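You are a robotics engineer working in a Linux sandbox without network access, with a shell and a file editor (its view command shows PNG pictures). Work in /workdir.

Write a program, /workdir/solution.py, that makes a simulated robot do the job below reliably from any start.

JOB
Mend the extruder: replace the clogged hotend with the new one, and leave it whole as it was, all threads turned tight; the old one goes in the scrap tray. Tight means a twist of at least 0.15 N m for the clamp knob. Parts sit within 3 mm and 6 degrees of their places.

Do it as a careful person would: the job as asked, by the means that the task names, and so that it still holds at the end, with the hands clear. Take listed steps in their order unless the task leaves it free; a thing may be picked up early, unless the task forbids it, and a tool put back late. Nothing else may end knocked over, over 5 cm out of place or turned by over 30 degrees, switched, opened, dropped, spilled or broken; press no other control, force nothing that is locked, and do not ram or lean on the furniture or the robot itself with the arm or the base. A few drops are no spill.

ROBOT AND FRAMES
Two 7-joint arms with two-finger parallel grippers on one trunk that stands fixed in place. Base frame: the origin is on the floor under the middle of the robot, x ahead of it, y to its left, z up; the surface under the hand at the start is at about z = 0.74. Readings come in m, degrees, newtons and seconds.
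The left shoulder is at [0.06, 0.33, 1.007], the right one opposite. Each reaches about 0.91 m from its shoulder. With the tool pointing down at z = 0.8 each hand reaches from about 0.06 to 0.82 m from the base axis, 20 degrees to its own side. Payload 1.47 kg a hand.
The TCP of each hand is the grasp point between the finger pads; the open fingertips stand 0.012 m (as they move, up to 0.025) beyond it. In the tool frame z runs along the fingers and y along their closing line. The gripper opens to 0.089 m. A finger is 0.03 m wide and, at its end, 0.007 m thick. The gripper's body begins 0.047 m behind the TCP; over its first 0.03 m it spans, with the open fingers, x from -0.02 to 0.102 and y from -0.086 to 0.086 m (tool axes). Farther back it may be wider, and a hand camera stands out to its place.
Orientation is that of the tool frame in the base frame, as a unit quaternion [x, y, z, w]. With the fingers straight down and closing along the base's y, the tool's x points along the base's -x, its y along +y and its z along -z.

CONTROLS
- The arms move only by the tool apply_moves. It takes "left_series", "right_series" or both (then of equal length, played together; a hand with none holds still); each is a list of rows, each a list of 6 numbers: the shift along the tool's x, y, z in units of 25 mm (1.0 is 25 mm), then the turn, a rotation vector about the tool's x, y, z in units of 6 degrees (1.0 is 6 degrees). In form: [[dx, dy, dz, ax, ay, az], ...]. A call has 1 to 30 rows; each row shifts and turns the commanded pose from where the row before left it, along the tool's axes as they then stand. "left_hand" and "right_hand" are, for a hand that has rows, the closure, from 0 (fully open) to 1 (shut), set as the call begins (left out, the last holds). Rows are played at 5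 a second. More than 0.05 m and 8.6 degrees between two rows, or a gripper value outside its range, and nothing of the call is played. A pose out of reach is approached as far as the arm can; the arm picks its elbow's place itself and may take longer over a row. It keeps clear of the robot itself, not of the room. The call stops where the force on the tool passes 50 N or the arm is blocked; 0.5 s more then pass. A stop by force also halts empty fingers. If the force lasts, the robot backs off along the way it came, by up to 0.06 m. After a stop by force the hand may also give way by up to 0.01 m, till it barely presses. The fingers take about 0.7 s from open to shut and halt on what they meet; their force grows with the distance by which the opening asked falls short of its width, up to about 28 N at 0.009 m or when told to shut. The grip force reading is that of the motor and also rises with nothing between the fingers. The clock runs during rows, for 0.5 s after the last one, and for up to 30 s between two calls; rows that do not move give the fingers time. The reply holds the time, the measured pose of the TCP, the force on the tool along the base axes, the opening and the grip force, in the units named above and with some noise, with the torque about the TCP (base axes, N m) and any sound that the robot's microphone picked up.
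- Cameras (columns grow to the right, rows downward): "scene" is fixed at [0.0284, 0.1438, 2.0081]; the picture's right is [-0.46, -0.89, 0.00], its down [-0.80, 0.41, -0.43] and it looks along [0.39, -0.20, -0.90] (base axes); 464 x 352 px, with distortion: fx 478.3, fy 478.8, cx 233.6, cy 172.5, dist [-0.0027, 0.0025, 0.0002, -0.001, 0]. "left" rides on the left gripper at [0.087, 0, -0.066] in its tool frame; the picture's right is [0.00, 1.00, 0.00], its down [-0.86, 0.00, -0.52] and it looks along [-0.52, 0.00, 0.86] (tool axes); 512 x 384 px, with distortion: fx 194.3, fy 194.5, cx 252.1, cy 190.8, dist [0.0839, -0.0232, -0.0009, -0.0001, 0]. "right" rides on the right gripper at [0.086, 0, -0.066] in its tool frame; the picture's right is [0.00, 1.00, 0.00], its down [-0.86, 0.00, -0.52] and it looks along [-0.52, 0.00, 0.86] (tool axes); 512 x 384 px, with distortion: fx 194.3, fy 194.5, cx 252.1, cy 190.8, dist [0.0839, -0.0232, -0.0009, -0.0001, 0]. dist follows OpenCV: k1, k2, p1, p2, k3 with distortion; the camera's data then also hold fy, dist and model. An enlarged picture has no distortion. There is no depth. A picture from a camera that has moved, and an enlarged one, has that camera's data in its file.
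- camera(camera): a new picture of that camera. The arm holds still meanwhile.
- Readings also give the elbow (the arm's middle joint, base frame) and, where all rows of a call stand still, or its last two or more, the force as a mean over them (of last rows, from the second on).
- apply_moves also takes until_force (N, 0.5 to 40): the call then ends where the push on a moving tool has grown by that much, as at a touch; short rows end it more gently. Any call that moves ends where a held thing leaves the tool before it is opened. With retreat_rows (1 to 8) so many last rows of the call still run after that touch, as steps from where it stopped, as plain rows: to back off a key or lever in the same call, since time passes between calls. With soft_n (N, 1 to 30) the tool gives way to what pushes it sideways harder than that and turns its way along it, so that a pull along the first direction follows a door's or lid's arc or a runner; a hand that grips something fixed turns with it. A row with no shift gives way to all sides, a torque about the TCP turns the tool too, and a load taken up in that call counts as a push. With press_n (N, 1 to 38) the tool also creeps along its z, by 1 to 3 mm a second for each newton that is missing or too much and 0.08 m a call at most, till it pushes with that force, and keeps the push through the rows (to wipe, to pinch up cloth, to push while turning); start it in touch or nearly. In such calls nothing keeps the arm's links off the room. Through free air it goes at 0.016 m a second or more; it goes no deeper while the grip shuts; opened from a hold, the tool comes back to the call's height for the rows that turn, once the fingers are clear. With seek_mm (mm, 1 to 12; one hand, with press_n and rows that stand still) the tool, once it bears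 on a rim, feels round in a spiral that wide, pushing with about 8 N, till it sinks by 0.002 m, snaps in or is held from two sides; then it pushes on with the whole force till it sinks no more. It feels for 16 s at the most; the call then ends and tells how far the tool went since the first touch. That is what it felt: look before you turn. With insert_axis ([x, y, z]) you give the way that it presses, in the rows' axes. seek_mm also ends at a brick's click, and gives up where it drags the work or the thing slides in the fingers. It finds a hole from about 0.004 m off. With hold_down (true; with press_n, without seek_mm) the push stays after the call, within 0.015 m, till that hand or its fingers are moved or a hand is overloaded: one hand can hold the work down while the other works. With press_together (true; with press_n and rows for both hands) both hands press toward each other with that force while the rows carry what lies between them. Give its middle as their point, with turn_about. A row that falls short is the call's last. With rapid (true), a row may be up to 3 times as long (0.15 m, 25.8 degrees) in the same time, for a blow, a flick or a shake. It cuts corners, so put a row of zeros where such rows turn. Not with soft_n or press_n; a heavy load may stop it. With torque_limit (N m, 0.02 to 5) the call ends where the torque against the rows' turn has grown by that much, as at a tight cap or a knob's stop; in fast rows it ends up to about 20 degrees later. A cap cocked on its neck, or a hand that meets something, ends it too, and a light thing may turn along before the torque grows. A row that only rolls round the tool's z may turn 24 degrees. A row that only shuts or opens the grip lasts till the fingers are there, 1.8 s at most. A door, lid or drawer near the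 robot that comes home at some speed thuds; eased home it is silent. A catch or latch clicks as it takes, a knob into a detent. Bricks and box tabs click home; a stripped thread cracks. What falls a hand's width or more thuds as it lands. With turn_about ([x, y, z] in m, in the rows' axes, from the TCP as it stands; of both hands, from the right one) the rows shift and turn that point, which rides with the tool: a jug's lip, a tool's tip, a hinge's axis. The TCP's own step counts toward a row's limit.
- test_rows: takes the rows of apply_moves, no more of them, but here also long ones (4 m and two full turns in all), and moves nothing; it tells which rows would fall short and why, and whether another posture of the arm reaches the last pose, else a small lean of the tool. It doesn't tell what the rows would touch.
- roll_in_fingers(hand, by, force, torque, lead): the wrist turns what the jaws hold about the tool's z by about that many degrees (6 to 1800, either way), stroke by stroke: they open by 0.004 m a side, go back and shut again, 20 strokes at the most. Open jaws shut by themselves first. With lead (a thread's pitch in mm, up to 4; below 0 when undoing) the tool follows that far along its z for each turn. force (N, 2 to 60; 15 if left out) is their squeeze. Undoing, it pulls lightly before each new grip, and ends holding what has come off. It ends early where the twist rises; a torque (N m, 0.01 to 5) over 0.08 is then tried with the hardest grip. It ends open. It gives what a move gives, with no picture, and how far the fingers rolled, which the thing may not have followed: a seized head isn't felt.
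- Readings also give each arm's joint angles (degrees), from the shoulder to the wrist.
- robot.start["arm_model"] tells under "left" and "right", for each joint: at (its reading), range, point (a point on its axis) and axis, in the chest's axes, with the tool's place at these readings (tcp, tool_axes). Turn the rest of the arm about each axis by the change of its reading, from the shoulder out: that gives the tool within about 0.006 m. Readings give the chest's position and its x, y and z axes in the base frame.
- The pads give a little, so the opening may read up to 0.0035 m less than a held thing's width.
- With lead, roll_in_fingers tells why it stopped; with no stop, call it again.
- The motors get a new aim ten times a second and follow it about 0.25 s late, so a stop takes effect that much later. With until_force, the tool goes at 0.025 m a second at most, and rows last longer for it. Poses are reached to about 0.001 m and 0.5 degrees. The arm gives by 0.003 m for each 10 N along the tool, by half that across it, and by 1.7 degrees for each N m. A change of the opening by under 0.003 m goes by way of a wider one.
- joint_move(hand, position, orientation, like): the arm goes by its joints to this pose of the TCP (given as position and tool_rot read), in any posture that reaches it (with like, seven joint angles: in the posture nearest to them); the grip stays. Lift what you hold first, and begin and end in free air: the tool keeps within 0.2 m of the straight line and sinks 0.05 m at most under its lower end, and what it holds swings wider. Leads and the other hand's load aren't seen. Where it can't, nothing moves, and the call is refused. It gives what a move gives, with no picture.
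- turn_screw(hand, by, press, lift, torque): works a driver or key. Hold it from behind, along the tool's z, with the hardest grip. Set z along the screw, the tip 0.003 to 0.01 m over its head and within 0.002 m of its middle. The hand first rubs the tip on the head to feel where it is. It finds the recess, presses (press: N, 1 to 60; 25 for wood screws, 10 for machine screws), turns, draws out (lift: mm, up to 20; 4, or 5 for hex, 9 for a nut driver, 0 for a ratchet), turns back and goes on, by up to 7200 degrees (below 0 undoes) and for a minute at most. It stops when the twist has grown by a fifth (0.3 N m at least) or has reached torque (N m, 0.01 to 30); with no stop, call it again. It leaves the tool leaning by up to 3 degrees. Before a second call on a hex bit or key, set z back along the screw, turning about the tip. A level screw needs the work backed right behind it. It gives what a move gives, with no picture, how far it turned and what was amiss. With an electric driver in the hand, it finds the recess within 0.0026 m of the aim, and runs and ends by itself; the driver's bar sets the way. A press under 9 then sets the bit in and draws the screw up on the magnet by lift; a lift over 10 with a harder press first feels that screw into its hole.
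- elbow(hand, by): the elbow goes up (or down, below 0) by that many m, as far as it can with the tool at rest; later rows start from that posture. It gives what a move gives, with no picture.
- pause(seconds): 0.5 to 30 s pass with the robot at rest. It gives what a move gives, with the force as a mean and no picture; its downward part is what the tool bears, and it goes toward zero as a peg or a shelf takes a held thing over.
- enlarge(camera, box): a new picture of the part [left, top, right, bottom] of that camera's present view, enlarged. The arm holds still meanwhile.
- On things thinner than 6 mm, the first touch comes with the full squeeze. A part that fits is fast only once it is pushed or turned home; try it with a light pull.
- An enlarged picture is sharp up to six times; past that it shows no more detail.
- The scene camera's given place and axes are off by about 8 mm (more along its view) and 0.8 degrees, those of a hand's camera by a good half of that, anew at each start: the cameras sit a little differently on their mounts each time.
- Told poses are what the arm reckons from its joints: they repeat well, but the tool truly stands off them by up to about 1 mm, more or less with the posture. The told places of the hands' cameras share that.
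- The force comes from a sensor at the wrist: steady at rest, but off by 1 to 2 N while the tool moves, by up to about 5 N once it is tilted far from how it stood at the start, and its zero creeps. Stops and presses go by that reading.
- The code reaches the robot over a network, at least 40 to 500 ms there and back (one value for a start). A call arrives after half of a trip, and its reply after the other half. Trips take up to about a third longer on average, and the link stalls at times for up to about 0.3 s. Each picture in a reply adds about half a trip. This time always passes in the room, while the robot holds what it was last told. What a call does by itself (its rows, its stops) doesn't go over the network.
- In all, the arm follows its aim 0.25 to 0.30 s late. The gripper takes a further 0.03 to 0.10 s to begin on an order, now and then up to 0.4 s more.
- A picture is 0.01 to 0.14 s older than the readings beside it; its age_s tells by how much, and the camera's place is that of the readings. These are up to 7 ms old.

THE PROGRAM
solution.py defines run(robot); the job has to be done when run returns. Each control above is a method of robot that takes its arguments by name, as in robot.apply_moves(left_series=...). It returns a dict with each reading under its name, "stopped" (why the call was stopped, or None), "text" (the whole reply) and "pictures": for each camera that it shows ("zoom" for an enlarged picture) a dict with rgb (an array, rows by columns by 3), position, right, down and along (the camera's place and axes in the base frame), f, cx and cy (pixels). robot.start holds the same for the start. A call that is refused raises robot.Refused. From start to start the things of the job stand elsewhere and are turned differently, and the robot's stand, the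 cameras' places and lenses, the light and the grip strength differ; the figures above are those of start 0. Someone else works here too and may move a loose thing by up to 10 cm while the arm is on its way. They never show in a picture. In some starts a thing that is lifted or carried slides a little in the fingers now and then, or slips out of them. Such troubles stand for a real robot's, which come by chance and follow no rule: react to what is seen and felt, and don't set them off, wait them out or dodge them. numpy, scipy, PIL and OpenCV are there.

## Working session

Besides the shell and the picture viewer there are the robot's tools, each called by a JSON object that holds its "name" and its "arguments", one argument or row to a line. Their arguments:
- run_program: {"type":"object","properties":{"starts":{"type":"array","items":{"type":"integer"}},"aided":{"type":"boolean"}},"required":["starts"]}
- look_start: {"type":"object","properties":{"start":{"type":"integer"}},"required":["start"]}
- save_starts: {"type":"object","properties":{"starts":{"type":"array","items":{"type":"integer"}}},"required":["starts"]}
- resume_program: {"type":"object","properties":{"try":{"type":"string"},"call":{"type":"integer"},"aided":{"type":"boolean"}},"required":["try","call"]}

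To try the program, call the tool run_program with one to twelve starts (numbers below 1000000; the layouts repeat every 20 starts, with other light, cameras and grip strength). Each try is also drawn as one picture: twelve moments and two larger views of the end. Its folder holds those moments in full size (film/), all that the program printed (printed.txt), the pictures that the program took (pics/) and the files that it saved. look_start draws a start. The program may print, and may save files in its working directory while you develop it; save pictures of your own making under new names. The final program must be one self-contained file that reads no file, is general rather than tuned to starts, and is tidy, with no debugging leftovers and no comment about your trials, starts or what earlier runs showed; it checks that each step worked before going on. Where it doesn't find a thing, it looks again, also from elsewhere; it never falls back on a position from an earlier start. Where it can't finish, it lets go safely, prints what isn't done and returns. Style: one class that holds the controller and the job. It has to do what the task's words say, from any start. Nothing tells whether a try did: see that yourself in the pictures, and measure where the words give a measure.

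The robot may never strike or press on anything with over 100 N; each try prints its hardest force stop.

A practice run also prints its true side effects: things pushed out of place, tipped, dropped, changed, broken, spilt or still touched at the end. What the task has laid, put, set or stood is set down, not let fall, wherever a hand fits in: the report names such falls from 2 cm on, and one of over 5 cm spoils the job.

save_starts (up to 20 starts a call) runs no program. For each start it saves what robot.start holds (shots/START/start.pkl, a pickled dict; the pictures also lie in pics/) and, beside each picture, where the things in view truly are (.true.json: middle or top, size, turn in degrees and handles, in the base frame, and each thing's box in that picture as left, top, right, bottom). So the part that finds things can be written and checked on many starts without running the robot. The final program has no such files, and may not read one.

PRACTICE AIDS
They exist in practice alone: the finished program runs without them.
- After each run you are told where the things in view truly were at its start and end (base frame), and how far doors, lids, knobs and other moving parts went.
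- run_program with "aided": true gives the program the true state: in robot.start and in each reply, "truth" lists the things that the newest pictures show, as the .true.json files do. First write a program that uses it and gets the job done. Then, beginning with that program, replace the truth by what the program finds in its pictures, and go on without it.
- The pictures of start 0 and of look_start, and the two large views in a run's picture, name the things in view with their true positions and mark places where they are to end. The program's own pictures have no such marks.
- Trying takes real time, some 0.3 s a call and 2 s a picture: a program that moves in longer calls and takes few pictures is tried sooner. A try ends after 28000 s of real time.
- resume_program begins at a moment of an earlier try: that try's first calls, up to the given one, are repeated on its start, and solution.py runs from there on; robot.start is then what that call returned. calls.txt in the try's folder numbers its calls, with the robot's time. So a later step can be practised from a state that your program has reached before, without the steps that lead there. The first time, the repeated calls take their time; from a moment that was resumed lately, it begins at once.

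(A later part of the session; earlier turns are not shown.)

```bash
cd /workdir/dev; cat p3_motion.py
```

```text
    # ---------------------------------------------------------------- moving

    def play(self, hand, poses, gap=None, **options):
        """Take the tool through the poses, a row for each. False if it was stopped on the way."""
        if gap is not None:
            options[hand + "_hand"] = float(np.clip(1 - gap / WIDEST, 0, 1))
        poses = [T for a, b in zip([self.aim[hand], *poses], poses) for T in self.straight(a, b, 0.048, 24)]
        rows = np.round([offset(inv(a) @ b) / ROW for a, b in zip([self.aim[hand], *poses], poses)], 6)
        if ((norm(rows[:, 3:], axis=1) > 1.4) & rows[:, :5].any(1)).any():
            options["rapid"] = True
        for first in range(0, len(rows), 30):
            options[hand + "_series"] = rows[first:first + 30].tolist()
            if self.call("apply_moves", **options)["stopped"]:
                push = np.clip(self.reply[hand + "_wrist_force"][2], -5, 5)
                self.aim[hand], self.checks[hand] = raised(self.tool(hand), -push * GIVE), 0
                return False
        self.aim[hand] = poses[-1]
        return True

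    def check_aim(self, hand):
        """A stop leaves the commanded pose unsure; in free air the readings tell it again."""
        self.checks[hand] += 1
        way = offset(inv(self.aim[hand]) @ self.tool(hand))
        share = 1 if norm(way[:3]) > 2 * MM else 1 / min(self.checks[hand], 4)
        self.aim[hand] = self.aim[hand] @ pose(way[:3] * share, way[3:] * share)

    def grip(self, hand, gap):
        """Move the fingers with the arm at rest. Gives the opening that they come to."""
        self.play(hand, [self.aim[hand]], gap)
        return self.reply[hand + "_finger_gap"]

    def feel(self, hand):
        """The upward force on the tool at rest."""
        return self.call("pause", seconds=0.5)[hand + "_mean force"][2]

    @staticmethod
    def straight(start, end, step, turn=8):
        """Poses along the straight way between two that differ little in their turn."""
        way = offset(inv(start) @ end)
        count = int(np.ceil(max(1, norm(way[:3]) / step, norm(way[3:]) / (turn * DEG)) - 1e-4))
        return [start @ pose(*np.split(way * (i + 1) / count, 2)) for i in range(count)]

    def across(self, hand, start, end, step):
        """Poses along an eased way between two, with the wrist rolling the way round that its joint allows."""
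        last_joint = self.reply[hand + "_joint angles"][6]
        near = (160 - last_joint if hand == "right" else 178 + last_joint) + bearing(hand, start[:3, 3])
        yaws = near + wrapped(heading(start) - near), roll(hand, end) + bearing(hand, end[:3, 3])
        a, b = (np.r_[T[:3, 3], yaw, offset(inv(downward(T[:3, 3], yaw)) @ T)[3:]]
                for T, yaw in zip((start, end), yaws))
        count = int(1 + 1.5 * max(norm((b - a)[:3]) / step, abs(b[3] - a[3]) / 22, norm((b - a)[4:]) / (8 * DEG)))
        poses = []
        for u in np.arange(1, count + 1) / count:
            share = u * u * (3 - 2 * u)
            now = a + (b - a) * share
            now[2] = a[2] + (b - a)[2] * (share ** 3 if b[2] < a[2] else 1 - (1 - share) ** 3)
            poses.append(downward(now[:3], now[3]) @ pose(turn=now[4:]))
        return poses

    def load(self, hand):
        return next((name for name, (carrier, _) in self.places.items() if carrier == hand), None)

    def passing(self, hand, T):
        """The pose T, raised if need be so that the hand and its load pass over what lies below."""
        name, lowest = self.load(hand), HOVER
        if name:
            own = apply(T @ self.places[name][1], PARTS[name].shape.points)
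            others = np.vstack([self.outline(other) for other in self.places if other != name])
            near = norm(others[:, :2] - own[:, :2].mean(0), axis=1) < PARTS[name].shape.radius + 0.03
            lowest = T[2, 3] + max(others[near, 2].max(initial=TABLE + 0.012) + SLIDE - own[:, 2].min(),
                                   TABLE + 0.065 - apply(T, GRIPPER)[:, 2].min())
        return raised(T, max(0, lowest - T[2, 3]))

    def route(self, hand, target):
        """Poses that lead over everything to a pose at or above the target."""
        name, start, end = self.load(hand), self.passing(hand, self.aim[hand]), self.passing(hand, target)
        way = self.across(hand, start, end, 0.02 if name else 0.045)
        if name:
            heights = [self.passing(hand, raised(T, TABLE - T[2, 3]))[2, 3] for T in way]
            heights = np.r_[start[2, 3], ndimage.maximum_filter1d(heights, 3), end[2, 3]]
            rows = np.arange(len(heights))
            heights = (heights - 8 * MM * abs(rows - rows[:, None])).max(1)
            way = [raised(T, height - T[2, 3]) for T, height in zip(way, heights[1:])]
            way += self.straight(way[-1], end, 0.01)[:-1]
        rise = self.straight(self.aim[hand], start, 0.02) + [start] if start[2, 3] > self.aim[hand][2, 3] + MM else []
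        return rise + way + [end]

    def go(self, hand, target, gap=None):
        """Go over everything on the way to a pose at or above the target. False if the hand's load fell."""
        name = self.load(hand)
        for _ in range(2):
            if hand == "right":
                self.tuck_elbow(target, gap)
            way = self.route(hand, target)
            arrived = self.play(hand, way, gap)
            if name and not self.holds(hand, name):
                return False
            if arrived and norm(self.tool(hand)[:3, 3] - way[-1][:3, 3]) < 0.01:
                return True
            if not arrived and "blocked" not in self.reply["stopped"]:
                break
            self.aim[hand] = self.tool(hand)
        raise RuntimeError(f"the {hand} arm did not get where it had to go")

    def travel(self, hand, target, gap=None):
        """Go to the target, with the other arm taken out of the way first."""
        for other in self.busy - {hand}:
            y = self.home[other][1, 3]
            place = np.array([0.35, 0.42, 1.05] if other == "left" else [0.32, min(y, -0.27), 1.05])
            self.go(other, downward(place, bearing(other, place) + 40))
        self.busy = {hand}
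        return self.go(hand, target, gap)

    def elbow_track(self, poses):
        """Where the right elbow would go on this way: the arm follows it by the least turns of its joints."""
        turns, track = np.subtract(self.reply["right_joint angles"], self.arm["at"]) * DEG, []
        for T in np.repeat(poses, 3, axis=0):
            link, points, axes = pose(self.reply["chest position"]), [], []
            for point, axis, turn in zip(np.array(self.arm["point"]), np.array(self.arm["axis"]), turns):
                points.append(apply(link, point))
                axes.append(link[:3, :3] @ axis)
                link = link @ turned(np.eye(4), point, axis * turn)
            tool = link @ pose(self.arm["tcp"], np.transpose(self.arm["tool_axes"]))
            J = np.c_[np.cross(axes, tool[:3, 3] - points), axes].T
            way = np.r_[(T - tool)[:3, 3], offset(T @ inv(tool))[3:]]
            turns = turns + J.T @ np.linalg.solve(J @ J.T + 1e-3 * np.eye(6), way)
            track.append(points[3])
        return np.array(track)

    def tuck_elbow(self, target, gap):
        """Swing the right elbow in, if the way to the target or a roll of the wrist there takes it toward the wall."""
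        for _ in range(3):
            way = self.route("right", target)
            track = self.elbow_track(way)
            spare = inward(track[-1], way[-1]) - SWING * (ROLL[1] - roll("right", way[-1]))
            if spare > 0 and track[:, 1].min() > SHOULDER["right"][1]:
                return
            if inward(self.reply["right_elbow"], self.aim["right"]) > 0.015:
                self.play("right", self.straight(self.aim["right"], self.passing("right", self.aim["right"]), 0.02))
                self.call("elbow", hand="right", by=-0.025)
            elif self.load("right"):
                return
            else:
                self.flip_elbow(gap)
            self.aim["right"], self.checks["right"] = self.tool("right"), 0

    def flip_elbow(self, gap):
        """Take the right elbow over to the inner side, well above the middle of the mat."""
        T = self.over("right", self.mat_centre(), TABLE + 0.2, 40)
        self.play("right", self.route("right", T), gap)
        angles = self.reply["right_joint angles"]
        like = np.array([bearing("right", T[:3, 3]) + 60, 30, -60, angles[3], 30, angles[5], angles[6] - 20])
        if angles[1] < 0:
            like[:3] = wrapped(like[0] + 180), -like[1], wrapped(like[2] + 180)
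        self.call("joint_move", hand="right", position=T[:3, 3].tolist(), like=like.tolist(),
                  orientation=Rotation.from_matrix(T[:3, :3]).as_quat().tolist())

    def lower(self, hand, target, beyond=0, force=3):
        """Go down to the target, or a little beyond, until something is felt. Gives how far above it that was."""
        for _ in range(2):
            start, end = self.aim[hand], raised(target, -beyond)
            height = start[2, 3] - target[2, 3]
            over, slow = (raised(target, by) for by in (max(height - 3 * MM, 0), min(max(height - 3 * MM, 0), 4 * MM)))
            way = self.straight(start, over, 5 * MM)
            way += self.straight(over, slow, 5 * MM) if height > 7.5 * MM else []
            way += self.straight(way[-1], end, 2 * MM if beyond else 4 * MM)
            if self.play(hand, way, until_force=force) or self.tool(hand)[2, 3] < target[2, 3] + MM:
                break
        return self.tool(hand)[2, 3] - target[2, 3]

    def holds(self, hand, name):
        """Whether the part is still between the fingers; if not, it is first looked for below them."""
        if -8 * MM < self.reply[hand + "_finger_gap"] - PARTS[name].width < 5 * MM:
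            return True
        print(f"The {name} has slipped out of the fingers.")
        self.note(name, self.resting(name, self.where(name)))
        self.astray.add(name)
        return False

    def release(self, hand, name, carrier=None):
        self.note(name, self.where(name), carrier)
        self.grip(hand, PARTS[name].opening)

    # ---------------------------------------------------------------- where the hands can go

    def margin(self):
        """For each cell of the map, how far it lies inside the open part of the mat."""
        clear = self.mat.copy()
        for name, (carrier, _) in self.places.items():
            if carrier is None:
                clear.flat[norm(CELLS - self.middle(name)[:2], axis=1) < 0.6 * PARTS[name].shape.radius] = True
        clear = ndimage.distance_transform_edt(ndimage.distance_transform_edt(~clear) <= 6) > 6
        labels = ndimage.label(clear)[0]
        clear = ndimage.binary_fill_holes(labels == np.bincount(labels[clear]).argmax())
        return (ndimage.distance_transform_edt(clear) - ndimage.distance_transform_edt(~clear)) * CELL

    def mat_centre(self):
        return CELLS[self.margin().ravel() > 0].mean(0)

    def room(self, T, margin):
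        """How far the gripper's body stays from what stands round the mat."""
        points = apply(T, GRIPPER)
        inside = ndimage.map_coordinates(margin, ((points[:, :2] - MAP_CORNER) / CELL).T, order=1, mode="nearest")
        wall = CELLS[margin.ravel() > 0, 1].min()
        return min((inside + LEAN * (points[:, 2] - TABLE)).min(), points[:, 1].min() - wall)

    def finger_room(self, name, T):
        """How far the open fingers stay from other things when they go down to T."""
        others = [self.outline(other) for other, (carrier, _) in self.places.items() if name not in (other, carrier)]
        x, y, z = apply(inv(T), np.vstack(others)).T
        half = PARTS[name].opening / 2
        apart = np.hypot(np.maximum(abs(x) - 0.015, 0), np.maximum(abs(abs(y) - half - 5 * MM) - 5 * MM, 0))
        return apart[z < fingertip(2 * half)].min(initial=0.02)

    @staticmethod
    def reaches(hand, T):
        wrist = apply(T, (0, 0, -WRIST))[:2]
        return 0.2 < norm(wrist - SHOULDER[hand]) < REACH + 5 * MM and ROLL[0] <= roll(hand, T) <= ROLL[1]

    @staticmethod
    def leaning(hand, T, opening):
        """The pose T, leaned out about the fingertips if it lies too far off for upright fingers."""
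        x, y = way = T[:2, 3] - SHOULDER[hand]
        angle = np.clip((norm(way) - REACH) / WRIST, 0, 25 * DEG)
        leaned = turned(T, apply(T, (0, 0, 0.02)), np.array([y, -x, 0]) * angle / norm(way))
        return raised(leaned, abs(leaned[2, 1] - T[2, 1]) * opening / 2)

    @staticmethod
    def over(hand, point, height, wrist):
        """The tool above a point, or as near as the arm gets, with the wrist at this roll."""
        way = point[:2] - SHOULDER[hand]
        limit = np.sqrt((REACH - 0.01) ** 2 - (height - TABLE - 0.02) ** 2)
        place = SHOULDER[hand] + way * np.clip(norm(way), 0.28, limit) / norm(way)
        return downward((*place, height), bearing(hand, place) + wrist)

    def free_spot(self, name, hands):
        """The nearest place on the mat where the held part and these hands have room."""
        nearest = 0.36 + 0.003 * np.clip(pitch(self.places[name][1][:3, 2]), 0, PITCH[1])
        lack = np.maximum(0.12 - self.margin().ravel(), 0) / 3
        for other in set(self.places) - {name}:
            apart = norm(CELLS - self.middle(other)[:2], axis=1) - PARTS[other].shape.radius
            lack += np.maximum(PARTS[name].shape.radius + 0.03 - apart, 0)
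        for hand in hands:
            out = norm(CELLS - SHOULDER[hand], axis=1)
            lack += np.maximum(out - (REACH - 0.1), 0) + np.maximum(nearest - out, 0)
        return CELLS[(norm(CELLS - self.middle(name)[:2], axis=1) + 30 * lack).argmin()]
```

```bash
cd /workdir/dev; sed -n 1,260p p4_job.py
```

```text
    # ---------------------------------------------------------------- finding things

    def spot(self, hand, name):
        """Look for the thing from where the hand is now."""
        view = self.look_round(hand)
        for place in self.patches(name, view, self.evidence(name, view)):
            view = self.look(hand, place, 1.7 * PARTS[name].shape.radius + 0.015)
            if name in KNOBS and self.on_seat(name, view):
                self.astray.discard(name)
                return True
            fit = self.search(name, view)
            if fit:
                self.note(name, fit.place)
                return True
        return False

    def find(self, hand, name):
        """Look for the thing from here, from above where it was last, and then from all over the mat."""
        if self.spot(hand, name):
            return
        lookouts = [(self.middle(name), 0.16)] if name in self.places else []
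        for point, height in lookouts + [(self.mat_centre() + (0, side), 0.22) for side in (0, 0.15, -0.15)]:
            for wrist in (40, 160, 280):
                T = self.over(hand, point, TABLE + height, wrist)
                if self.room(T, self.margin()) > 0.01:
                    self.travel(hand, T)
                    if self.spot(hand, name):
                        return
        raise RuntimeError(f"the {name} was not to be seen")

    def refit(self, name, view):
        """Bring the place of a loose thing up to date. Gives the fit, or None if it isn't seen."""
        fit = self.fit_loose(name, view, self.where(name), name in self.astray)
        if fit.askew or fit.match < 0.7:
            fit = max(fit, self.search(name, view) or fit, key=lambda fit: (fit.match > 0.55, fit.merit))
        if fit.match < 0.55:
            return None
        self.note(name, fit.place)
        if not fit.askew:
            self.astray.discard(name)
        return fit

    def on_seat(self, name, view):
        """Bring up to date how the part sits in the extruder. False if the view doesn't show it there."""
        seat, spread = self.where("body") @ PARTS[name].seat, np.array([0.7, 0.7, 2, 1, 1, 1])
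        fit = self.fit(name, view, seat, spread, reach=3 * MM)
        if fit.match < 0.7:
            fit = max(fit, self.fit(name, view, raised(seat, THREAD), spread, reach=3 * MM), key=lambda fit: fit.match)
        if fit.match > 0.5:
            self.note(name, fit.T, "body")
        return fit.match > 0.5

    def see(self, hand, name):
        """Check where the thing lies, from close by. False if it had to be searched for."""
        base = self.places[name][0] or name
        view = self.look(hand, self.middle(base), PARTS[base].shape.radius + 0.012)
        if self.refit(base, view):
            if base == name or self.on_seat(name, view):
                return True
            self.note(name, self.resting(name, self.where(name)))
            base = name
        print(f"The {base} is not where it was expected.")
        self.astray |= {base} - {"body"}
        self.find(hand, base)
        return False

    def see_held(self, hand, name, view):
        """Bring up to date how the part sits in the fingers. False if the view doesn't tell."""
        guess, axes = self.where(name), self.tool(hand)[:3, :3]
        fit = self.fit(name, view, guess, np.array([0.7, 0.7, 0.5, 0.3, 0.4, 0.5]), axes, reach=2.5 * MM)
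        if fit.edge < 0.8 or norm(fit.change[:3]) > 1.5 * MM:
            for angle in (0, -10, 10):
                spread = np.array([3, 0.7, 3, 0.3, 5 if angle else 0.7, 0.5])
                for down in (0, 4, 8, 12):
                    T = raised(turned(guess, self.middle(name), axes[:, 1] * angle * DEG), -down * MM)
                    slid = self.fit(name, view, T, spread, axes, reach=3 * MM)
                    slid.edge -= 0.05 * bool(angle)
                    fit = max(fit, slid, key=lambda fit: fit.edge)
        if fit.edge > 0.55:
            self.note(name, fit.T, hand)
        return fit.edge > 0.55

    def survey(self):
        """Find the extruder, the tray and the new hotend, and choose the hand that does the work."""
        for hand in SHOULDER:
            self.chart(self.view_from(hand, self.robot.start["pictures"][hand]))
        for name in ("old hotend", "clamp", "shroud", *KNOBS):
            self.places[name] = "body", PARTS[name].seat
        for name, hands in (("body", "right left"), ("tray", "left right"), ("new hotend", "left right")):
            if not any(self.spot(hand, name) for hand in hands.split()):
                self.find("right", name)
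        if norm(self.where("body")[:2, 3] - SHOULDER["right"]) > REACH and self.where("body")[1, 3] > 0:
            self.worker = "left"
        self.calibrate(self.worker)

    def calibrate(self, hand):
        """Work out how the hand's camera really sits, from views of one thing from four sides."""
        name = "body" if hand == self.worker else "tray"
        for _ in range(3):
            self.error[hand], sightings = np.eye(4), []
            for wrist, ahead, height in ((20, 0.01, 0.12), (110, -0.02, 0.1), (200, 0.02, 0.1), (290, -0.01, 0.12)):
                T = self.over(hand, self.middle(name), TABLE + height, wrist) @ pose((ahead, 0, 0))
                self.travel(hand, T, WIDEST)
                view = self.look(hand, self.middle(name), PARTS[name].shape.radius + 0.012)
                fit = self.refit(name, view)
                if fit:
                    sightings.append((view, self.fit(name, view, fit.T, self.on_table(hand))))
                    self.look_round(hand)
                else:
                    self.find(hand, name)
            sightings = [(view, fit) for view, fit in sightings if fit.match > 0.55]
            if len(sightings) >= 3 and self.solve_camera(hand, name, sightings) < 1.5 * MM:
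                self.calibrated.add(hand)
                return
        raise RuntimeError(f"the {hand} camera's views of the {name} did not agree")

    # ---------------------------------------------------------------- picking up

    def takers(self, goal):
        """The hands that can take a part to this goal."""
        if goal != "tray":
            return [self.worker]
        away = {hand: norm(self.middle("tray")[:2] - SHOULDER[hand]) for hand in SHOULDER}
        return [hand for hand in SHOULDER if away[hand] < REACH + 0.01] or [min(away, key=away.get)]

    def loose_grip(self, hand, name, T):
        """The grip T on a loose part, with the hand kept near upright and the fingertips off the ground."""
        info = PARTS[name]
        length, angle = fingertip(info.width), pitch(T[2, :3])
        back = np.clip(angle, PITCH[0], -PITCH[0]) - angle
        T = T @ turned(np.eye(4), np.array([0, 0, length - 5 * MM]), (0, back * DEG, 0))
        T = self.leaning(hand, T, info.opening)
        corners = apply(T, [(x, y * (info.width / 2 + 5 * MM), length) for x in (-0.015, 0.015) for y in (-1, 1)])
        return raised(T, max(0, self.outline(name)[:, 2].min() + MM - corners[:, 2].min()))

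    def choose_grip(self, name, goal):
        """The best hand for the part, and its pose when it grips."""
        info, margin, options = PARTS[name], self.margin(), []
        seated = self.places[name][0] == "body"
        for hand in [self.worker] if seated else SHOULDER:
            for turn in range(0, 360, 15 if name in KNOBS else 180):
                T = self.where(name) @ info.hold @ spin(turn)
                T = downward(T[:3, 3], heading(T)) if seated else self.loose_grip(hand, name, T)
                if not self.reaches(hand, T):
                    continue
                cost = 3 * (hand not in self.takers(goal)) + (hand not in self.busy)
                cost += 2 * (turn and info.turns == 360 and (seated or goal == "seat") and name != "body")
                cost += 200 * max(0, -self.room(T, margin)) + 12 * norm(T[2, :2])
                if not seated:
                    righting = pitch(self.where(name)[:3, 2] @ T[:3, :3])
                    cost += abs(righting - np.clip(righting, *PITCH)) / 10
                    cost += 500 * max(0, 4 * MM - self.finger_room(name, T))
                wanted = ROLL[0] if seated and name in KNOBS and goal == "aside" else roll(hand, self.aim[hand])
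                options.append((cost + abs(roll(hand, T) - wanted) / 600, hand, T))
        if not options:
            raise RuntimeError(f"the {name} lies out of reach")
        return min(options, key=lambda option: option[0])[1:]

    def come_to(self, name, goal):
        """Hover over the part, having just seen it. Gives the hand and its pose for the grip."""
        hand, T = self.choose_grip(name, goal)
        for _ in range(8):
            if hand not in self.calibrated:
                self.calibrate(hand)
            self.travel(hand, T, PARTS[name].opening)
            seen = self.see(hand, name)
            before, (hand, T) = hand, self.choose_grip(name, goal)
            if seen and hand == before and above(self.aim[hand], T, 0.01, 20):
                return hand, T
        raise RuntimeError(f"the {name} did not stay where it was seen")

    def pick(self, hand, name, T):
        """Grip the part and lift it clear."""
        info, seated = PARTS[name], self.places[name][0] == "body"
        if not seated:
            self.astray.add(name)       # till it is held: a grip that fails may knock it over
        if self.lower(hand, T, force=4) > 2 * MM:
            return
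        part = self.where(name)
        if name in KNOBS and seated:
            if not self.unscrew(hand, name):
                return
            part = raised(self.where("body") @ info.seat, THREAD)
            part[:2, 3] = self.tool(hand)[:2, 3]
        else:
            self.grip(hand, info.width - FIRM)
        if abs(self.reply[hand + "_finger_gap"] - info.width) > 4 * MM:
            self.grip(hand, info.opening)
            return
        held = inv(self.tool(hand)) @ part
        if info.turns < 360:
            held = held @ spin(np.degrees(np.arctan2(held[1, 0], -held[1, 1])))
        middle = apply(held, info.shape.middle)
        squared = between(held[:3, 1], (0, np.sign(held[1, 1]), 0))
        self.places[name] = hand, pose((0, -middle[1], 0)) @ turned(held, middle, squared)
        self.astray.discard(name)
        self.misses, start = 0, self.aim[hand]
        end = raised(start, 0.027) if seated else self.passing(hand, start)
        self.play(hand, self.straight(start, end, 5 * MM), until_force=12)
        self.holds(hand, name)

    # ---------------------------------------------------------------- putting down

    def placing(self, hand, name, spot, taker):
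        """The tool's pose that stands the held part on this spot, turned so that `taker` can pick it up.

        A part that was picked up toppled is turned as far upright as the hand can tip.
        """
        info, margin, options = PARTS[name], self.margin(), []
        up = self.places[name][1][:3, 2]
        angle = np.clip(pitch(up), *PITCH)
        level = self.level(name, self.where(name), (self.tool(hand) @ tip(pitch(up) - angle))[:3, :3] @ up)
        for turn in range(0, 360, 15):
            part = spin(turn) @ level
            part = self.resting(name, pose((*spot - apply(part, info.shape.middle)[:2], 0)) @ part)
            T = self.leaning(hand, part @ inv(self.places[name][1]), PARTS[name].opening)
            if self.reaches(hand, T):
                cost = abs(roll(hand, T) - roll(hand, self.aim[hand])) / 180 + 200 * max(0, 0.01 - self.room(T, margin))
                cost += max(angle - 15, 0) * abs(roll(hand, T) - 180) / 600
                if taker and name not in KNOBS:
                    cost += 5 * (not ROLL[0] + 20 < roll(taker, part @ info.hold) < ROLL[1] - 20)
                options.append((cost, T))
        if not options:
            raise RuntimeError(f"there is no place in reach for the {name}")
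        return min(options, key=lambda option: option[0])[1]

    def set_down(self, hand, name, spot, taker=None):
        """Lower the held part onto the spot below the hand and let go of it."""
        seen = self.see_held(hand, name, self.look(hand, self.middle(name), PARTS[name].shape.radius + 0.02))
        short = self.lower(hand, self.placing(hand, name, spot, taker), beyond=6 * MM, force=2.5)
        if self.holds(hand, name) and short < 0.02:
            self.release(hand, name)
            if not seen or short > 4 * MM or self.where(name)[2, 2] < 0.99:
                self.astray.add(name)
            self.note(name, self.level(name, self.where(name)))

    def set_aside(self, hand, name, taker):
        spot = self.free_spot(name, {hand, taker})
        if self.travel(hand, self.placing(hand, name, spot, taker)):
            self.set_down(hand, name, spot, taker)

    def scrap(self, hand, name):
        spot = self.middle("tray")[:2]
        if self.travel(hand, self.placing(hand, name, spot, None)):
            if not self.refit("tray", self.look(hand, self.middle("tray"), TRAY.radius + 0.02)):
                self.find(hand, "tray")
            elif norm(self.middle("tray")[:2] - spot) < 0.008:
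                self.set_down(hand, name, spot)

    def seating(self, hand, name):
        """The tool's pose at which the held part sits in the extruder."""
        T = self.where("body") @ PARTS[name].seat @ inv(self.places[name][1])
        if name in KNOBS:
            stud = self.where("body") @ PARTS[name].seat
            T = stud @ spin(ROLL[1] - roll(hand, T)) @ inv(stud) @ T
        return T

    def well_held(self, name):
        """Whether the part sits in the fingers as it has to for fitting."""
        slid = offset(self.places[name][1] @ PARTS[name].hold)
```

```bash
cd /workdir/dev; sed -n 260,480p p4_job.py; cat debug.py; cat x6.py; cat x7.py
```

```text
        slid = offset(self.places[name][1] @ PARTS[name].hold)
        return norm(slid[3:]) < 5 * DEG and slid[2] < 3.5 * MM

    def line_up(self, hand, name):
        """See the extruder and the held part in one view. False if the hand is not over the seat."""
        view = self.look(hand, (self.middle("body") + self.middle(name)) / 2, BODY.radius)
        held = self.see_held(hand, name, view)
        if not self.refit("body", view):
            self.find(hand, "body")
            return False
        if not held or not self.well_held(name):
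            print(f"The {name} has slid in the fingers.")
            self.set_aside(hand, name, hand)
            return False
        return above(self.tool(hand), self.seating(hand, name), 6 * MM, 8)

    def seat(self, hand, name):
        """Lay the held part into the extruder; a knob is then screwed down."""
        knob = name in KNOBS
        approach = 0.012 if knob else 0.028
        if not self.travel(hand, raised(self.seating(hand, name), approach)):
            return
        if self.tool(hand)[2, 3] > self.seating(hand, name)[2, 3] + approach + 5 * MM:
            if not self.line_up(hand, name) or self.lower(hand, raised(self.seating(hand, name), approach)) > 2 * MM:
                return
        if not self.holds(hand, name) or not self.line_up(hand, name):
            return
        self.misses += 1
        short = self.lower(hand, raised(self.seating(hand, name), THREAD * knob), beyond=2 * MM)
        if not self.holds(hand, name) or short > 1.5 * MM:
            return
        if knob:
            self.screw_on(hand, name)
        else:
            self.release(hand, name)
            self.places[name] = "body", PARTS[name].seat

    # ---------------------------------------------------------------- the knobs

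    def stroke(self, hand, axis, wrist, press, gap, **options):
        """Grip, bear down so that the extruder stays put, and turn about an upright axis. False if stopped."""
        start, about = self.aim[hand], pose((*axis[:2], 0))
        degrees = wrist - roll(hand, start)
        count = int(abs(degrees) / 24.01) + 1
        way = [about @ spin(degrees * i / count) @ inv(about) @ start for i in range(count + 1)]
        return self.play(hand, [start] * 3 + [raised(T, -press * GIVE) for T in way] + way[-1:], gap, **options)

    def wind(self, hand, name, wrist, place):
        """Let go of the knob, and roll the wrist to where the next stroke begins, with the TCP at this place."""
        start = self.aim[hand]
        centred, degrees = downward(place, heading(start)), wrist - roll(hand, start)
        count = int(abs(degrees) / 24.01) + 1
        way = [centred @ spin(-degrees * (i + 1) / count) for i in range(count)]
        self.play(hand, [start, start, *self.straight(start, centred, 0.01), *way], PARTS[name].opening)
        self.check_aim(hand)

    def unscrew(self, hand, name):
        """Undo the knob between the open fingers. True once it is held and has come free."""
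        width, place = PARTS[name].width, self.aim[hand][:3, 3]
        self.tight.discard(name)
        for count in range(13):
            self.wind(hand, name, ROLL[0], place)
            unloaded = self.feel(hand) if count >= 7 else None
            self.stroke(hand, place, ROLL[1], 2.5 if count else 11, width - FIRM)
            if abs(self.reply[hand + "_finger_gap"] - width) > 4 * MM:
                break
            if unloaded is not None:
                start = self.aim[hand]
                self.play(hand, [raised(start, 2.5 * MM)])
                free = unloaded - self.feel(hand) < 1.2
                self.play(hand, [start])
                if free:
                    return True
        self.grip(hand, PARTS[name].opening)
        return False

    def screw_on(self, hand, name):
        """Start the knob with a light grip, run it down its stud, and tighten it."""
        width = PARTS[name].width
        place = (self.where("body") @ PARTS[name].seat @ PARTS[name].hold)[:3, 3] + (0, 0, 2.5 * MM)
        for _ in range(13):
            press, squeeze = (3, 4 * MM) if self.load(hand) else (7, FIRM)
            stopped = not self.stroke(hand, place, ROLL[0], press, width - squeeze, torque_limit=0.08)
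            self.places[name] = "body", PARTS[name].seat
            if abs(self.reply[hand + "_finger_gap"] - width) > 4 * MM or stopped and self.tighten(hand, name, place):
                break
            self.wind(hand, name, ROLL[1], place)
        self.grip(hand, PARTS[name].opening)

    def tighten(self, hand, name, place):
        """Turn the knob on step by step, reading the twist that it bears at rest. False if it is still loose."""
        self.wind(hand, name, np.clip(roll(hand, self.aim[hand]), ROLL[0] + 110, ROLL[1]), place)
        zero, twists = self.reply[hand + "_wrist_torque"][2], []
        self.grip(hand, PARTS[name].width - FIRM)
        for count in range(32):
            lack = BEAR - self.reply[hand + "_wrist_force"][2]
            lack = lack if self.tool(hand)[2, 3] > place[2] - 4 * MM else min(lack, 0)
            self.play(hand, [raised(self.aim[hand], -0.8 * GIVE * lack) @ spin(3 * (count > 0))])
            twists.append(self.reply[hand + "_wrist_torque"][2] - zero)
            if count >= 3 and np.mean(twists[-4:]) >= TIGHT + 0.05 or count == 8 and np.mean(twists[-6:]) < 0.04:
                break
        twist = np.convolve(twists, np.ones(4) / 4, "valid").max()
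        self.play(hand, [raised(self.aim[hand], self.reply[hand + "_wrist_force"][2] * GIVE)])
        if twist > TIGHT + 0.02:
            self.tight.add(name)
            print(f"The {name} bears a twist of {twist:.2f} N m.")
        return twist > TIGHT / 2

    # ---------------------------------------------------------------- the job

    def is_at(self, name, goal):
        carrier, T = self.places[name]
        if goal == "aside":
            apart = norm((self.middle(name) - self.middle("body"))[:2]) - BODY.radius
            return carrier is None and name not in self.astray and apart > 0.6 * PARTS[name].shape.radius
        if goal == "tray":
            return carrier is None and self.in_tray(self.outline(name))
        points = PARTS[name].shape.points
        if carrier != "body" or name in KNOBS and name not in self.tight:
            return False
        if name in KNOBS:
            points = points.mean(0)[None]
        return norm(apply(T, points) - apply(PARTS[name].seat, points), axis=1).max() < 2.5 * MM

    def put(self, hand, name, goal):
        """Take the held part to its goal, or to where it can be picked up in the way that the goal needs."""
        takers = self.takers(goal)
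        if goal == "tray" and hand in takers:
            self.scrap(hand, name)
        elif goal == "seat" and hand in takers and self.misses < 2 and self.well_held(name):
            self.seat(hand, name)
        else:
            self.set_aside(hand, name, takers[0])

    def bring(self, name, goal):
        """Move the part until a look shows it at its goal."""
        for _ in range(24):
            carrier = self.places[name][0]
            if carrier in SHOULDER:
                self.put(carrier, name, goal)
                continue
            hand, T = self.come_to(name, goal)
            if self.is_at(name, goal):
                return
            loose = name in KNOBS and goal == "seat" and self.places[name][0] == "body" and name not in self.tight
            if not loose:
                self.pick(hand, name, T)
            elif self.lower(hand, T, force=4) < 2 * MM:
                self.screw_on(hand, name)
        raise RuntimeError(f"the {name} did not get there in many tries")

    def within_reach(self):
        """The extruder's pose, drawn toward the working arm if a part of it lies too far off."""
        body = self.where("body")
        ways = [(body @ PARTS[name].seat @ PARTS[name].hold)[:2, 3] - SHOULDER[self.worker] for name, _ in STEPS]
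        way = max(ways, key=norm)
        excess = norm(way) - (REACH - 8 * MM)
        return pose((*-way / norm(way) * (excess + 5 * MM), 0)) @ body if excess > 0 else body

    def slide(self, target):
        """Slide the extruder over the mat to this pose."""
        for _ in range(4):
            hand, T = self.come_to("body", "seat")
            if above(self.where("body"), target, 3 * MM, 3):
                return
            if self.lower(hand, T, force=4) < 2 * MM:
                self.grip(hand, PARTS["body"].width - FIRM)
                start = self.aim[hand]
                self.note("body", self.where("body"), hand)
                end = target @ inv(self.where("body")) @ start
                self.play(hand, self.straight(start, end, 4 * MM, 4), until_force=10)
                self.release(hand, "body")
                self.note("body", self.level("body", self.where("body")))

    def clear_hands(self):
        """Set down whatever is held, and lift the hands away from the work."""
        for hand in list(self.busy):
            name = self.load(hand)
            try:
                if name:
                    self.set_aside(hand, name, hand)
            except (RuntimeError, self.robot.Refused) as trouble:
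                print(f"The {name} could not be set aside: {trouble}.")
            if self.load(hand):
                self.lower(hand, raised(self.aim[hand], TABLE - self.outline(name)[:, 2].min()))
                self.release(hand, name)
            start = self.aim[hand]
            self.play(hand, self.straight(start, raised(start, max(TABLE + 0.16 - start[2, 3], 0)), 0.02))

    def mend(self):
        steps = list(STEPS)
        try:
            self.survey()
            stand, near = self.where("body"), self.within_reach()
            if not above(stand, near, MM, 1):
                self.slide(near)
            while steps:
                self.bring(*steps[0])
                del steps[0]
            # Turning the knobs drags the extruder round a little; if it is far off, someone else has moved it.
            if above(self.where("body"), near, 0.035, 180):
                self.slide(stand)
            print("The extruder is mended, and the old hotend lies in the scrap tray.")
        except (RuntimeError, self.robot.Refused) as trouble:
            print(f"Stopped: {trouble}.")
            for name, goal in steps:
                print(f"Not done: the {name} has not been {GOALS[goal]}.")
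        finally:
            self.clear_hands()


def run(robot):
    Mender(robot).mend()


# ======================= development only =======================
import builtins, pickle, time, traceback

QUIET = ("DROP", "Not done", "expected", "slipped", "SLID")
LOG = open("log.txt", "w")


def print(*a):
    builtins.print(*a, file=LOG, flush=True)
    if a and str(a[0])[:1] not in " <>" and not any(k in str(a[0]) for k in QUIET):
        builtins.print(*a)


class Spy:
    def __init__(self, robot):
        self.inner, self.n, self.start, self.Refused = robot, 0, robot.start, robot.Refused
        self.truth = {}
        self.clock = robot.start.get("clock", 0)

    def __getattr__(self, name):
        def call(**kw):
            if self.clock > 2200:
                raise SystemError("dev clock cap")
            r = getattr(self.inner, name)(**kw)
            self.n += 1
            self.clock = r.get("clock", self.clock)
            if r.get("truth") is not None:
                self.truth = r["truth"]
            if name not in ("enlarge", "camera"):
                h = "left" if "left_series" in kw or kw.get("hand") == "left" else "right"
                opts = {k: (len(v) if "series" in k else np.round(v, 3).tolist() if isinstance(v, (float, list)) else v) for k, v in kw.items()}
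                f = lambda k, d=2, s=1: np.round(np.array(r.get(h + k, np.nan)) * s, d).tolist()
                print(f"  #{self.n} t{self.clock:.0f} {name[:5]} {opts} p{f('_position', 1, 1000)} j7 {r.get(h + '_joint angles', [0] * 7)[6]} ely {r.get(h + '_elbow', [0] * 3)[1]:.2f} F{f('_wrist_force', 1)} Tz{f('_wrist_torque', 3)} gap{f('_finger_gap', 1, 1000)}/{f('_finger_force', 0)}",
                      f"mean{f('_mean force')}" if h + "_mean force" in r else "", f"STOP {r['stopped']}" if r["stopped"] else "",
                      *[l for l in r["text"].splitlines() if "sound" in l.lower() or "heard" in l.lower()])
            return r
        return call


def show(T):
    e = Rotation.from_matrix(T[:3, :3]).as_euler("ZYX", degrees=True)
    return f"[{T[0,3]*1e3:.1f} {T[1,3]*1e3:.1f} {T[2,3]*1e3:.1f} | {e[0]:.1f} {e[1]:.1f} {e[2]:.1f}]"


def overlay(m, view, name, T):
    img = getattr(view, "img", None)
    if img is None:
        img = view.img = np.ascontiguousarray(view.rgb[..., ::-1])
    group = [(s, T @ f) for s, f in m.with_parts(name)]
    e = m.edges(view, group[:1], group[1:] + m.surroundings(name, view), MM)
    if e is not None:
        for (u, v), miss, st in zip(m.project(view, e.points)[0], e.miss, e.strength):
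            good = abs(miss) < max(0.5 * MM, e.pixel) and st > 0.3
            cv2.circle(img, (int(round(u)), int(round(v))), 1, (0, 255, 0) if good else (255, 0, 255), -1)
    return img


def instrument():
    plain = {k: getattr(Mender, k) for k in dir(Mender) if not k.startswith("__")}
    depth = [0]

    def view_from(self, hand, picture):
        view = plain["view_from"](self, hand, picture)
        view.rgb, view.n = picture["rgb"], getattr(self.robot, "n", 0)
        if SAVE_VIEWS:
            pickle.dump(dict(pic={k: v for k, v in picture.items() if k != "rgb"}, png=cv2.imencode(".png", picture["rgb"])[1], hand=hand, state=state(self), truth=self.robot.truth), open(f"v{view.n:03d}{hand[0]}.pkl", "wb"))
        return view

    def report(self, tag, name, view, fit):
        if fit is None:
            print(f"  {tag} {name} #{view.n}: none")
            cv2.imwrite(f"o{view.n:03d}.jpg", getattr(view, "img", view.rgb[..., ::-1]))
            return
        print(f"  {tag} {name} #{view.n}: edge {fit.edge:.2f} cover {fit.cover:.2f} {show(fit.T)}")
        cv2.imwrite(f"o{view.n:03d}.jpg", overlay(self, view, name, fit.T))

    def nested(key):
        def f(self, name, view, *a, **k):
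            depth[0] += 1
            t = time.process_time()
            try:
                r = plain[key](self, name, view, *a, **k)
            finally:
                depth[0] -= 1
            if depth[0] == 0:
                report(self, f"{key}({time.process_time() - t:.1f}s)", name, view, r)
            return r
        return f

    def traced(key):
        def f(self, *a, **k):
            if key == "holds":
                r = plain[key](self, *a, **k)
                if not r:
                    print("  LOST", *a, f"(after call {self.robot.n})")
                return r
            print(f"> {key}", *[x for x in a if isinstance(x, (str, int, float))], f"(after call {self.robot.n})")
            if key in CHECKPOINTS:
                pickle.dump(state(self), open(f"state{self.robot.n:03d}.pkl", "wb"))
            r = plain[key](self, *a, **k)
            if key == "solve_camera":
                print("  camera", a[0], np.round(offset(self.error[a[0]]) / UNITS, 2), round(r * 1000, 2))
            if key == "see_held":
                s = offset(self.places[a[1]][1] @ PARTS[a[1]].hold) / UNITS
                if not r or s[2] > 2.5 or norm(s[3:5]) > 3:
                    print("SLID", a[1], r, np.round(s).astype(int), f"(call {self.robot.n})")
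            if isinstance(r, (bool, float, str, np.floating, np.bool_)):
                print(f"< {key} {r}")
            return r
        return f

    def play(self, hand, poses, *a, **k):
        r = plain["play"](self, hand, poses, *a, **k)
        d = self.tool(hand) @ inv(poses[-1])
        print("       off aim", np.round((self.tool(hand) - poses[-1])[:3, 3] * 1e3, 2), np.round(offset(d)[3:] / DEG, 2))
        return r

    Mender.view_from, Mender.play = view_from, play
    for key in ("fit", "search", "best_fit"):
        if key in plain:
            setattr(Mender, key, nested(key))
    for key in TRACED:
        if key in plain:
            setattr(Mender, key, traced(key))


def state(m):
    return {k: v for k, v in m.__dict__.items() if k not in ("robot", "reply")} | {"reply": {k: v for k, v in m.reply.items() if k not in ("pictures", "arm_model", "truth")}}


SAVE_VIEWS = True
CHECKPOINTS = ("bring", "screw_on", "tighten")
TRACED = CHECKPOINTS + ("survey", "calibrate", "solve_camera", "find", "spot", "come_to", "see", "pick", "unscrew", "put", "set_aside", "scrap", "seat", "line_up", "lower", "is_at", "slide", "holds", "see_held")
instrument()
plain_run = globals().get("run")


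def run(robot):
    try:
        (globals().get("experiment") or plain_run)(Spy(robot))
    except Exception:
        print(traceback.format_exc())


# test harness: lets the carried part go on purpose, once for each part and direction
DROP_PARTS = ("old hotend", "new hotend", "shroud", "clamp", *KNOBS)
DROP_AT = (0.0, 0.3, 0.6, 1.0)
_play, _route = Mender.play, Mender.route
_st = dict(done=set(), goal=None, way=None)
_bring = Mender.bring


def bring(self, name, goal):
    _st["goal"] = goal
    if "rng" not in _st:
        _st["rng"] = np.random.default_rng(int(1e4 * sum(abs(np.array(self.robot.start["right_position"])))))
    return _bring(self, name, goal)


def route(self, hand, target):
    _st["way"] = _route(self, hand, target)
    return _st["way"]


def play(self, hand, poses, gap=None, **options):
    name = self.load(hand)
    key = name, _st["goal"]
    if poses is _st["way"] and name in DROP_PARTS and key not in _st["done"] and len(poses) > 5:
        _st["done"].add(key)
        at = _st["rng"].choice(DROP_AT)
        k = int(np.clip(at * len(poses), 1, len(poses) - 1))
        _play(self, hand, poses[:k])
        print("DROP", *key, at, "from", round((self.outline(name)[:, 2].min() - TABLE) * 1000), "mm, off body", round(1000 * norm((self.middle(name) - self.middle("body"))[:2])), f"(call {self.robot.n})")
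        _play(self, hand, poses[k:k + 2], PARTS[name].width + 8 * MM)
        return _play(self, hand, poses[k + 2:] or poses[-1:], PARTS[name].width - FIRM)
    return _play(self, hand, poses, gap, **options)


Mender.play, Mender.route, Mender.bring = play, route, bring


def experiment(robot):
    m = Mender(robot)
    h = "right"
    def rep(tag):
        r = m.call("camera", camera=h)
        cv2.imwrite(f"x_{tag}.png", r["pictures"][h]["rgb"][..., ::-1])
        builtins.print(tag, np.round(m.reply["right_position"], 3), m.reply["right_finger_gap"], m.reply["right_wrist_force"], [(t["name"][:8], t["centre"], t["tilt"], t["foot_top_z"][1]) for t in r["truth"] if t["name"] in ("extruder body", "hotend clamp")])
    rep("a")
    start = m.aim[h]
    for i, (x, y, z) in enumerate(((0.577, -0.12, 0.8149), (0.583, -0.155, 0.808), (0.589, -0.19, 0.796), (0.595, -0.225, 0.7853))):
        m.play(h, m.straight(m.aim[h], downward((x, y, z), heading(start)), 0.015), 0.068)
        rep(f"b{i}")
```

```bash
cd /workdir; cat dev/ed.py; cat dev/log.sh; cat dev/drops.py; grep -ho "STOP .*" runs/01[5-9]*/log.txt | sed 's/[0-9.]\+/N/g' | sort | uniq -c | sort -rn | cut -c1-220 | head -20
```

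```text
def sub(path, old, new):
    path='/workdir/dev/'+path
    s=open(path).read()
    assert s.count(old)==1, (path, old[:60], s.count(old))
    open(path,'w').write(s.replace(old,new))
def between(path, a, b, new):
    path='/workdir/dev/'+path
    s=open(path).read()
    assert s.count(a)==1, (path,a,s.count(a))
    i=s.index(a); j=s.index(b,i+1)
    open(path,'w').write(s[:i]+new+s[j:])
#!/bin/bash
# log.sh RUN from to : compact log between call numbers
awk -v a=$2 -v b=$3 '{ if (match($0,/^  #[0-9]+/)) n=substr($0,4,RLENGTH-3)+0; if (n>=a && n<=b) print }' /workdir/runs/$1/log.txt | python3 -c "
import sys,re
out=[]
for l in sys.stdin:
    l=l.rstrip()
    if 'off aim' in l and out:
        v=[float(x) for x in re.findall(r'-?\d+\.?\d*',l)]; out[-1]+=' d(%.1f %.1f %.1f)'%tuple(v[:3]); continue
    l=l.replace('right_series','n').replace('left_series','Ln').replace('right_hand','g').replace('left_hand','g').replace(\"'\",'').replace('apply ','').replace('; the commanded pose is now the measured one','').replace(', ',' ').replace('until_force','uf').replace('stopped in row','row').replace('(right hand)','')
    l=re.sub(r'Tz\[\S+ \S+ (\S+)\]',r'Tz \1',l); l=re.sub(r' j7 \S+','',l); l=re.sub(r' +',' ',l)
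    out.append(l[:230])
print('\n'.join(out))"
# drops.py RUNGLOB: how each dropped part lay, and a montage of the first views after the drop
from off import *
import re
TN={'new hotend':'new hotend','old hotend':'clogged hotend','clamp':'hotend clamp','shroud':'fan shroud','left knob':'clamp knob','right knob':'clamp knob'}
ims=[]
for run in sorted(sum([glob.glob('/workdir/runs/'+g) for g in sys.argv[1:]],[])):
    for l in open(run+'/log.txt'):
        k=re.match(r'DROP (.*) (aside|tray|seat) (\S+) from.*call (\d+)',l)
        if not k: continue
        name,n=k[1],int(k[4])
        p=[p for p in sorted(glob.glob(run+'/v*.pkl')) if int(os.path.basename(p)[1:4])>n][:1]
        if not p: continue
        m,v,truth=load(p[0])
        ts=[t for t in truth if t['name']==TN[name]]
        t=min(ts,key=lambda t:norm(m.middle(name)-t['centre'])) if ts else None
        print(len(ims),p[0][14:-4],l.strip()[5:-10],t and (np.round((t['centre']-m.middle(name))*1000),'z',t['centre'][2],'tilt',t['tilt'],t['foot_top_z']))
        im=cv2.resize(v.rgb,(320,240),interpolation=cv2.INTER_AREA); cv2.putText(im,str(len(ims)),(5,20),0,0.7,(255,255,255),2); ims.append(im)
ims+=[0*ims[0]]*(-len(ims)%4)
cv2.imwrite('/workdir/pics/drops.png',np.vstack([np.hstack(ims[i:i+4]) for i in range(0,len(ims),4)])[...,::-1])
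    449 STOP stopped in row N (right hand): the force on the tool changed by as much as was asked; the commanded pose now lies on the row's line, as far along as the tool got
     56 STOP stopped in row N (right hand): the torque grew by the amount asked; the commanded pose is now the measured one
     20 STOP stopped in row N (left hand): the force on the tool changed by as much as was asked; the commanded pose now lies on the row's line, as far along as the tool got
      5 STOP stopped (right hand): the arm was blocked (forearm on something outside); the commanded pose is now the measured one
      2 STOP stopped in row N (right hand): the arm was blocked (forearm on something outside); the commanded pose is now the measured one
```

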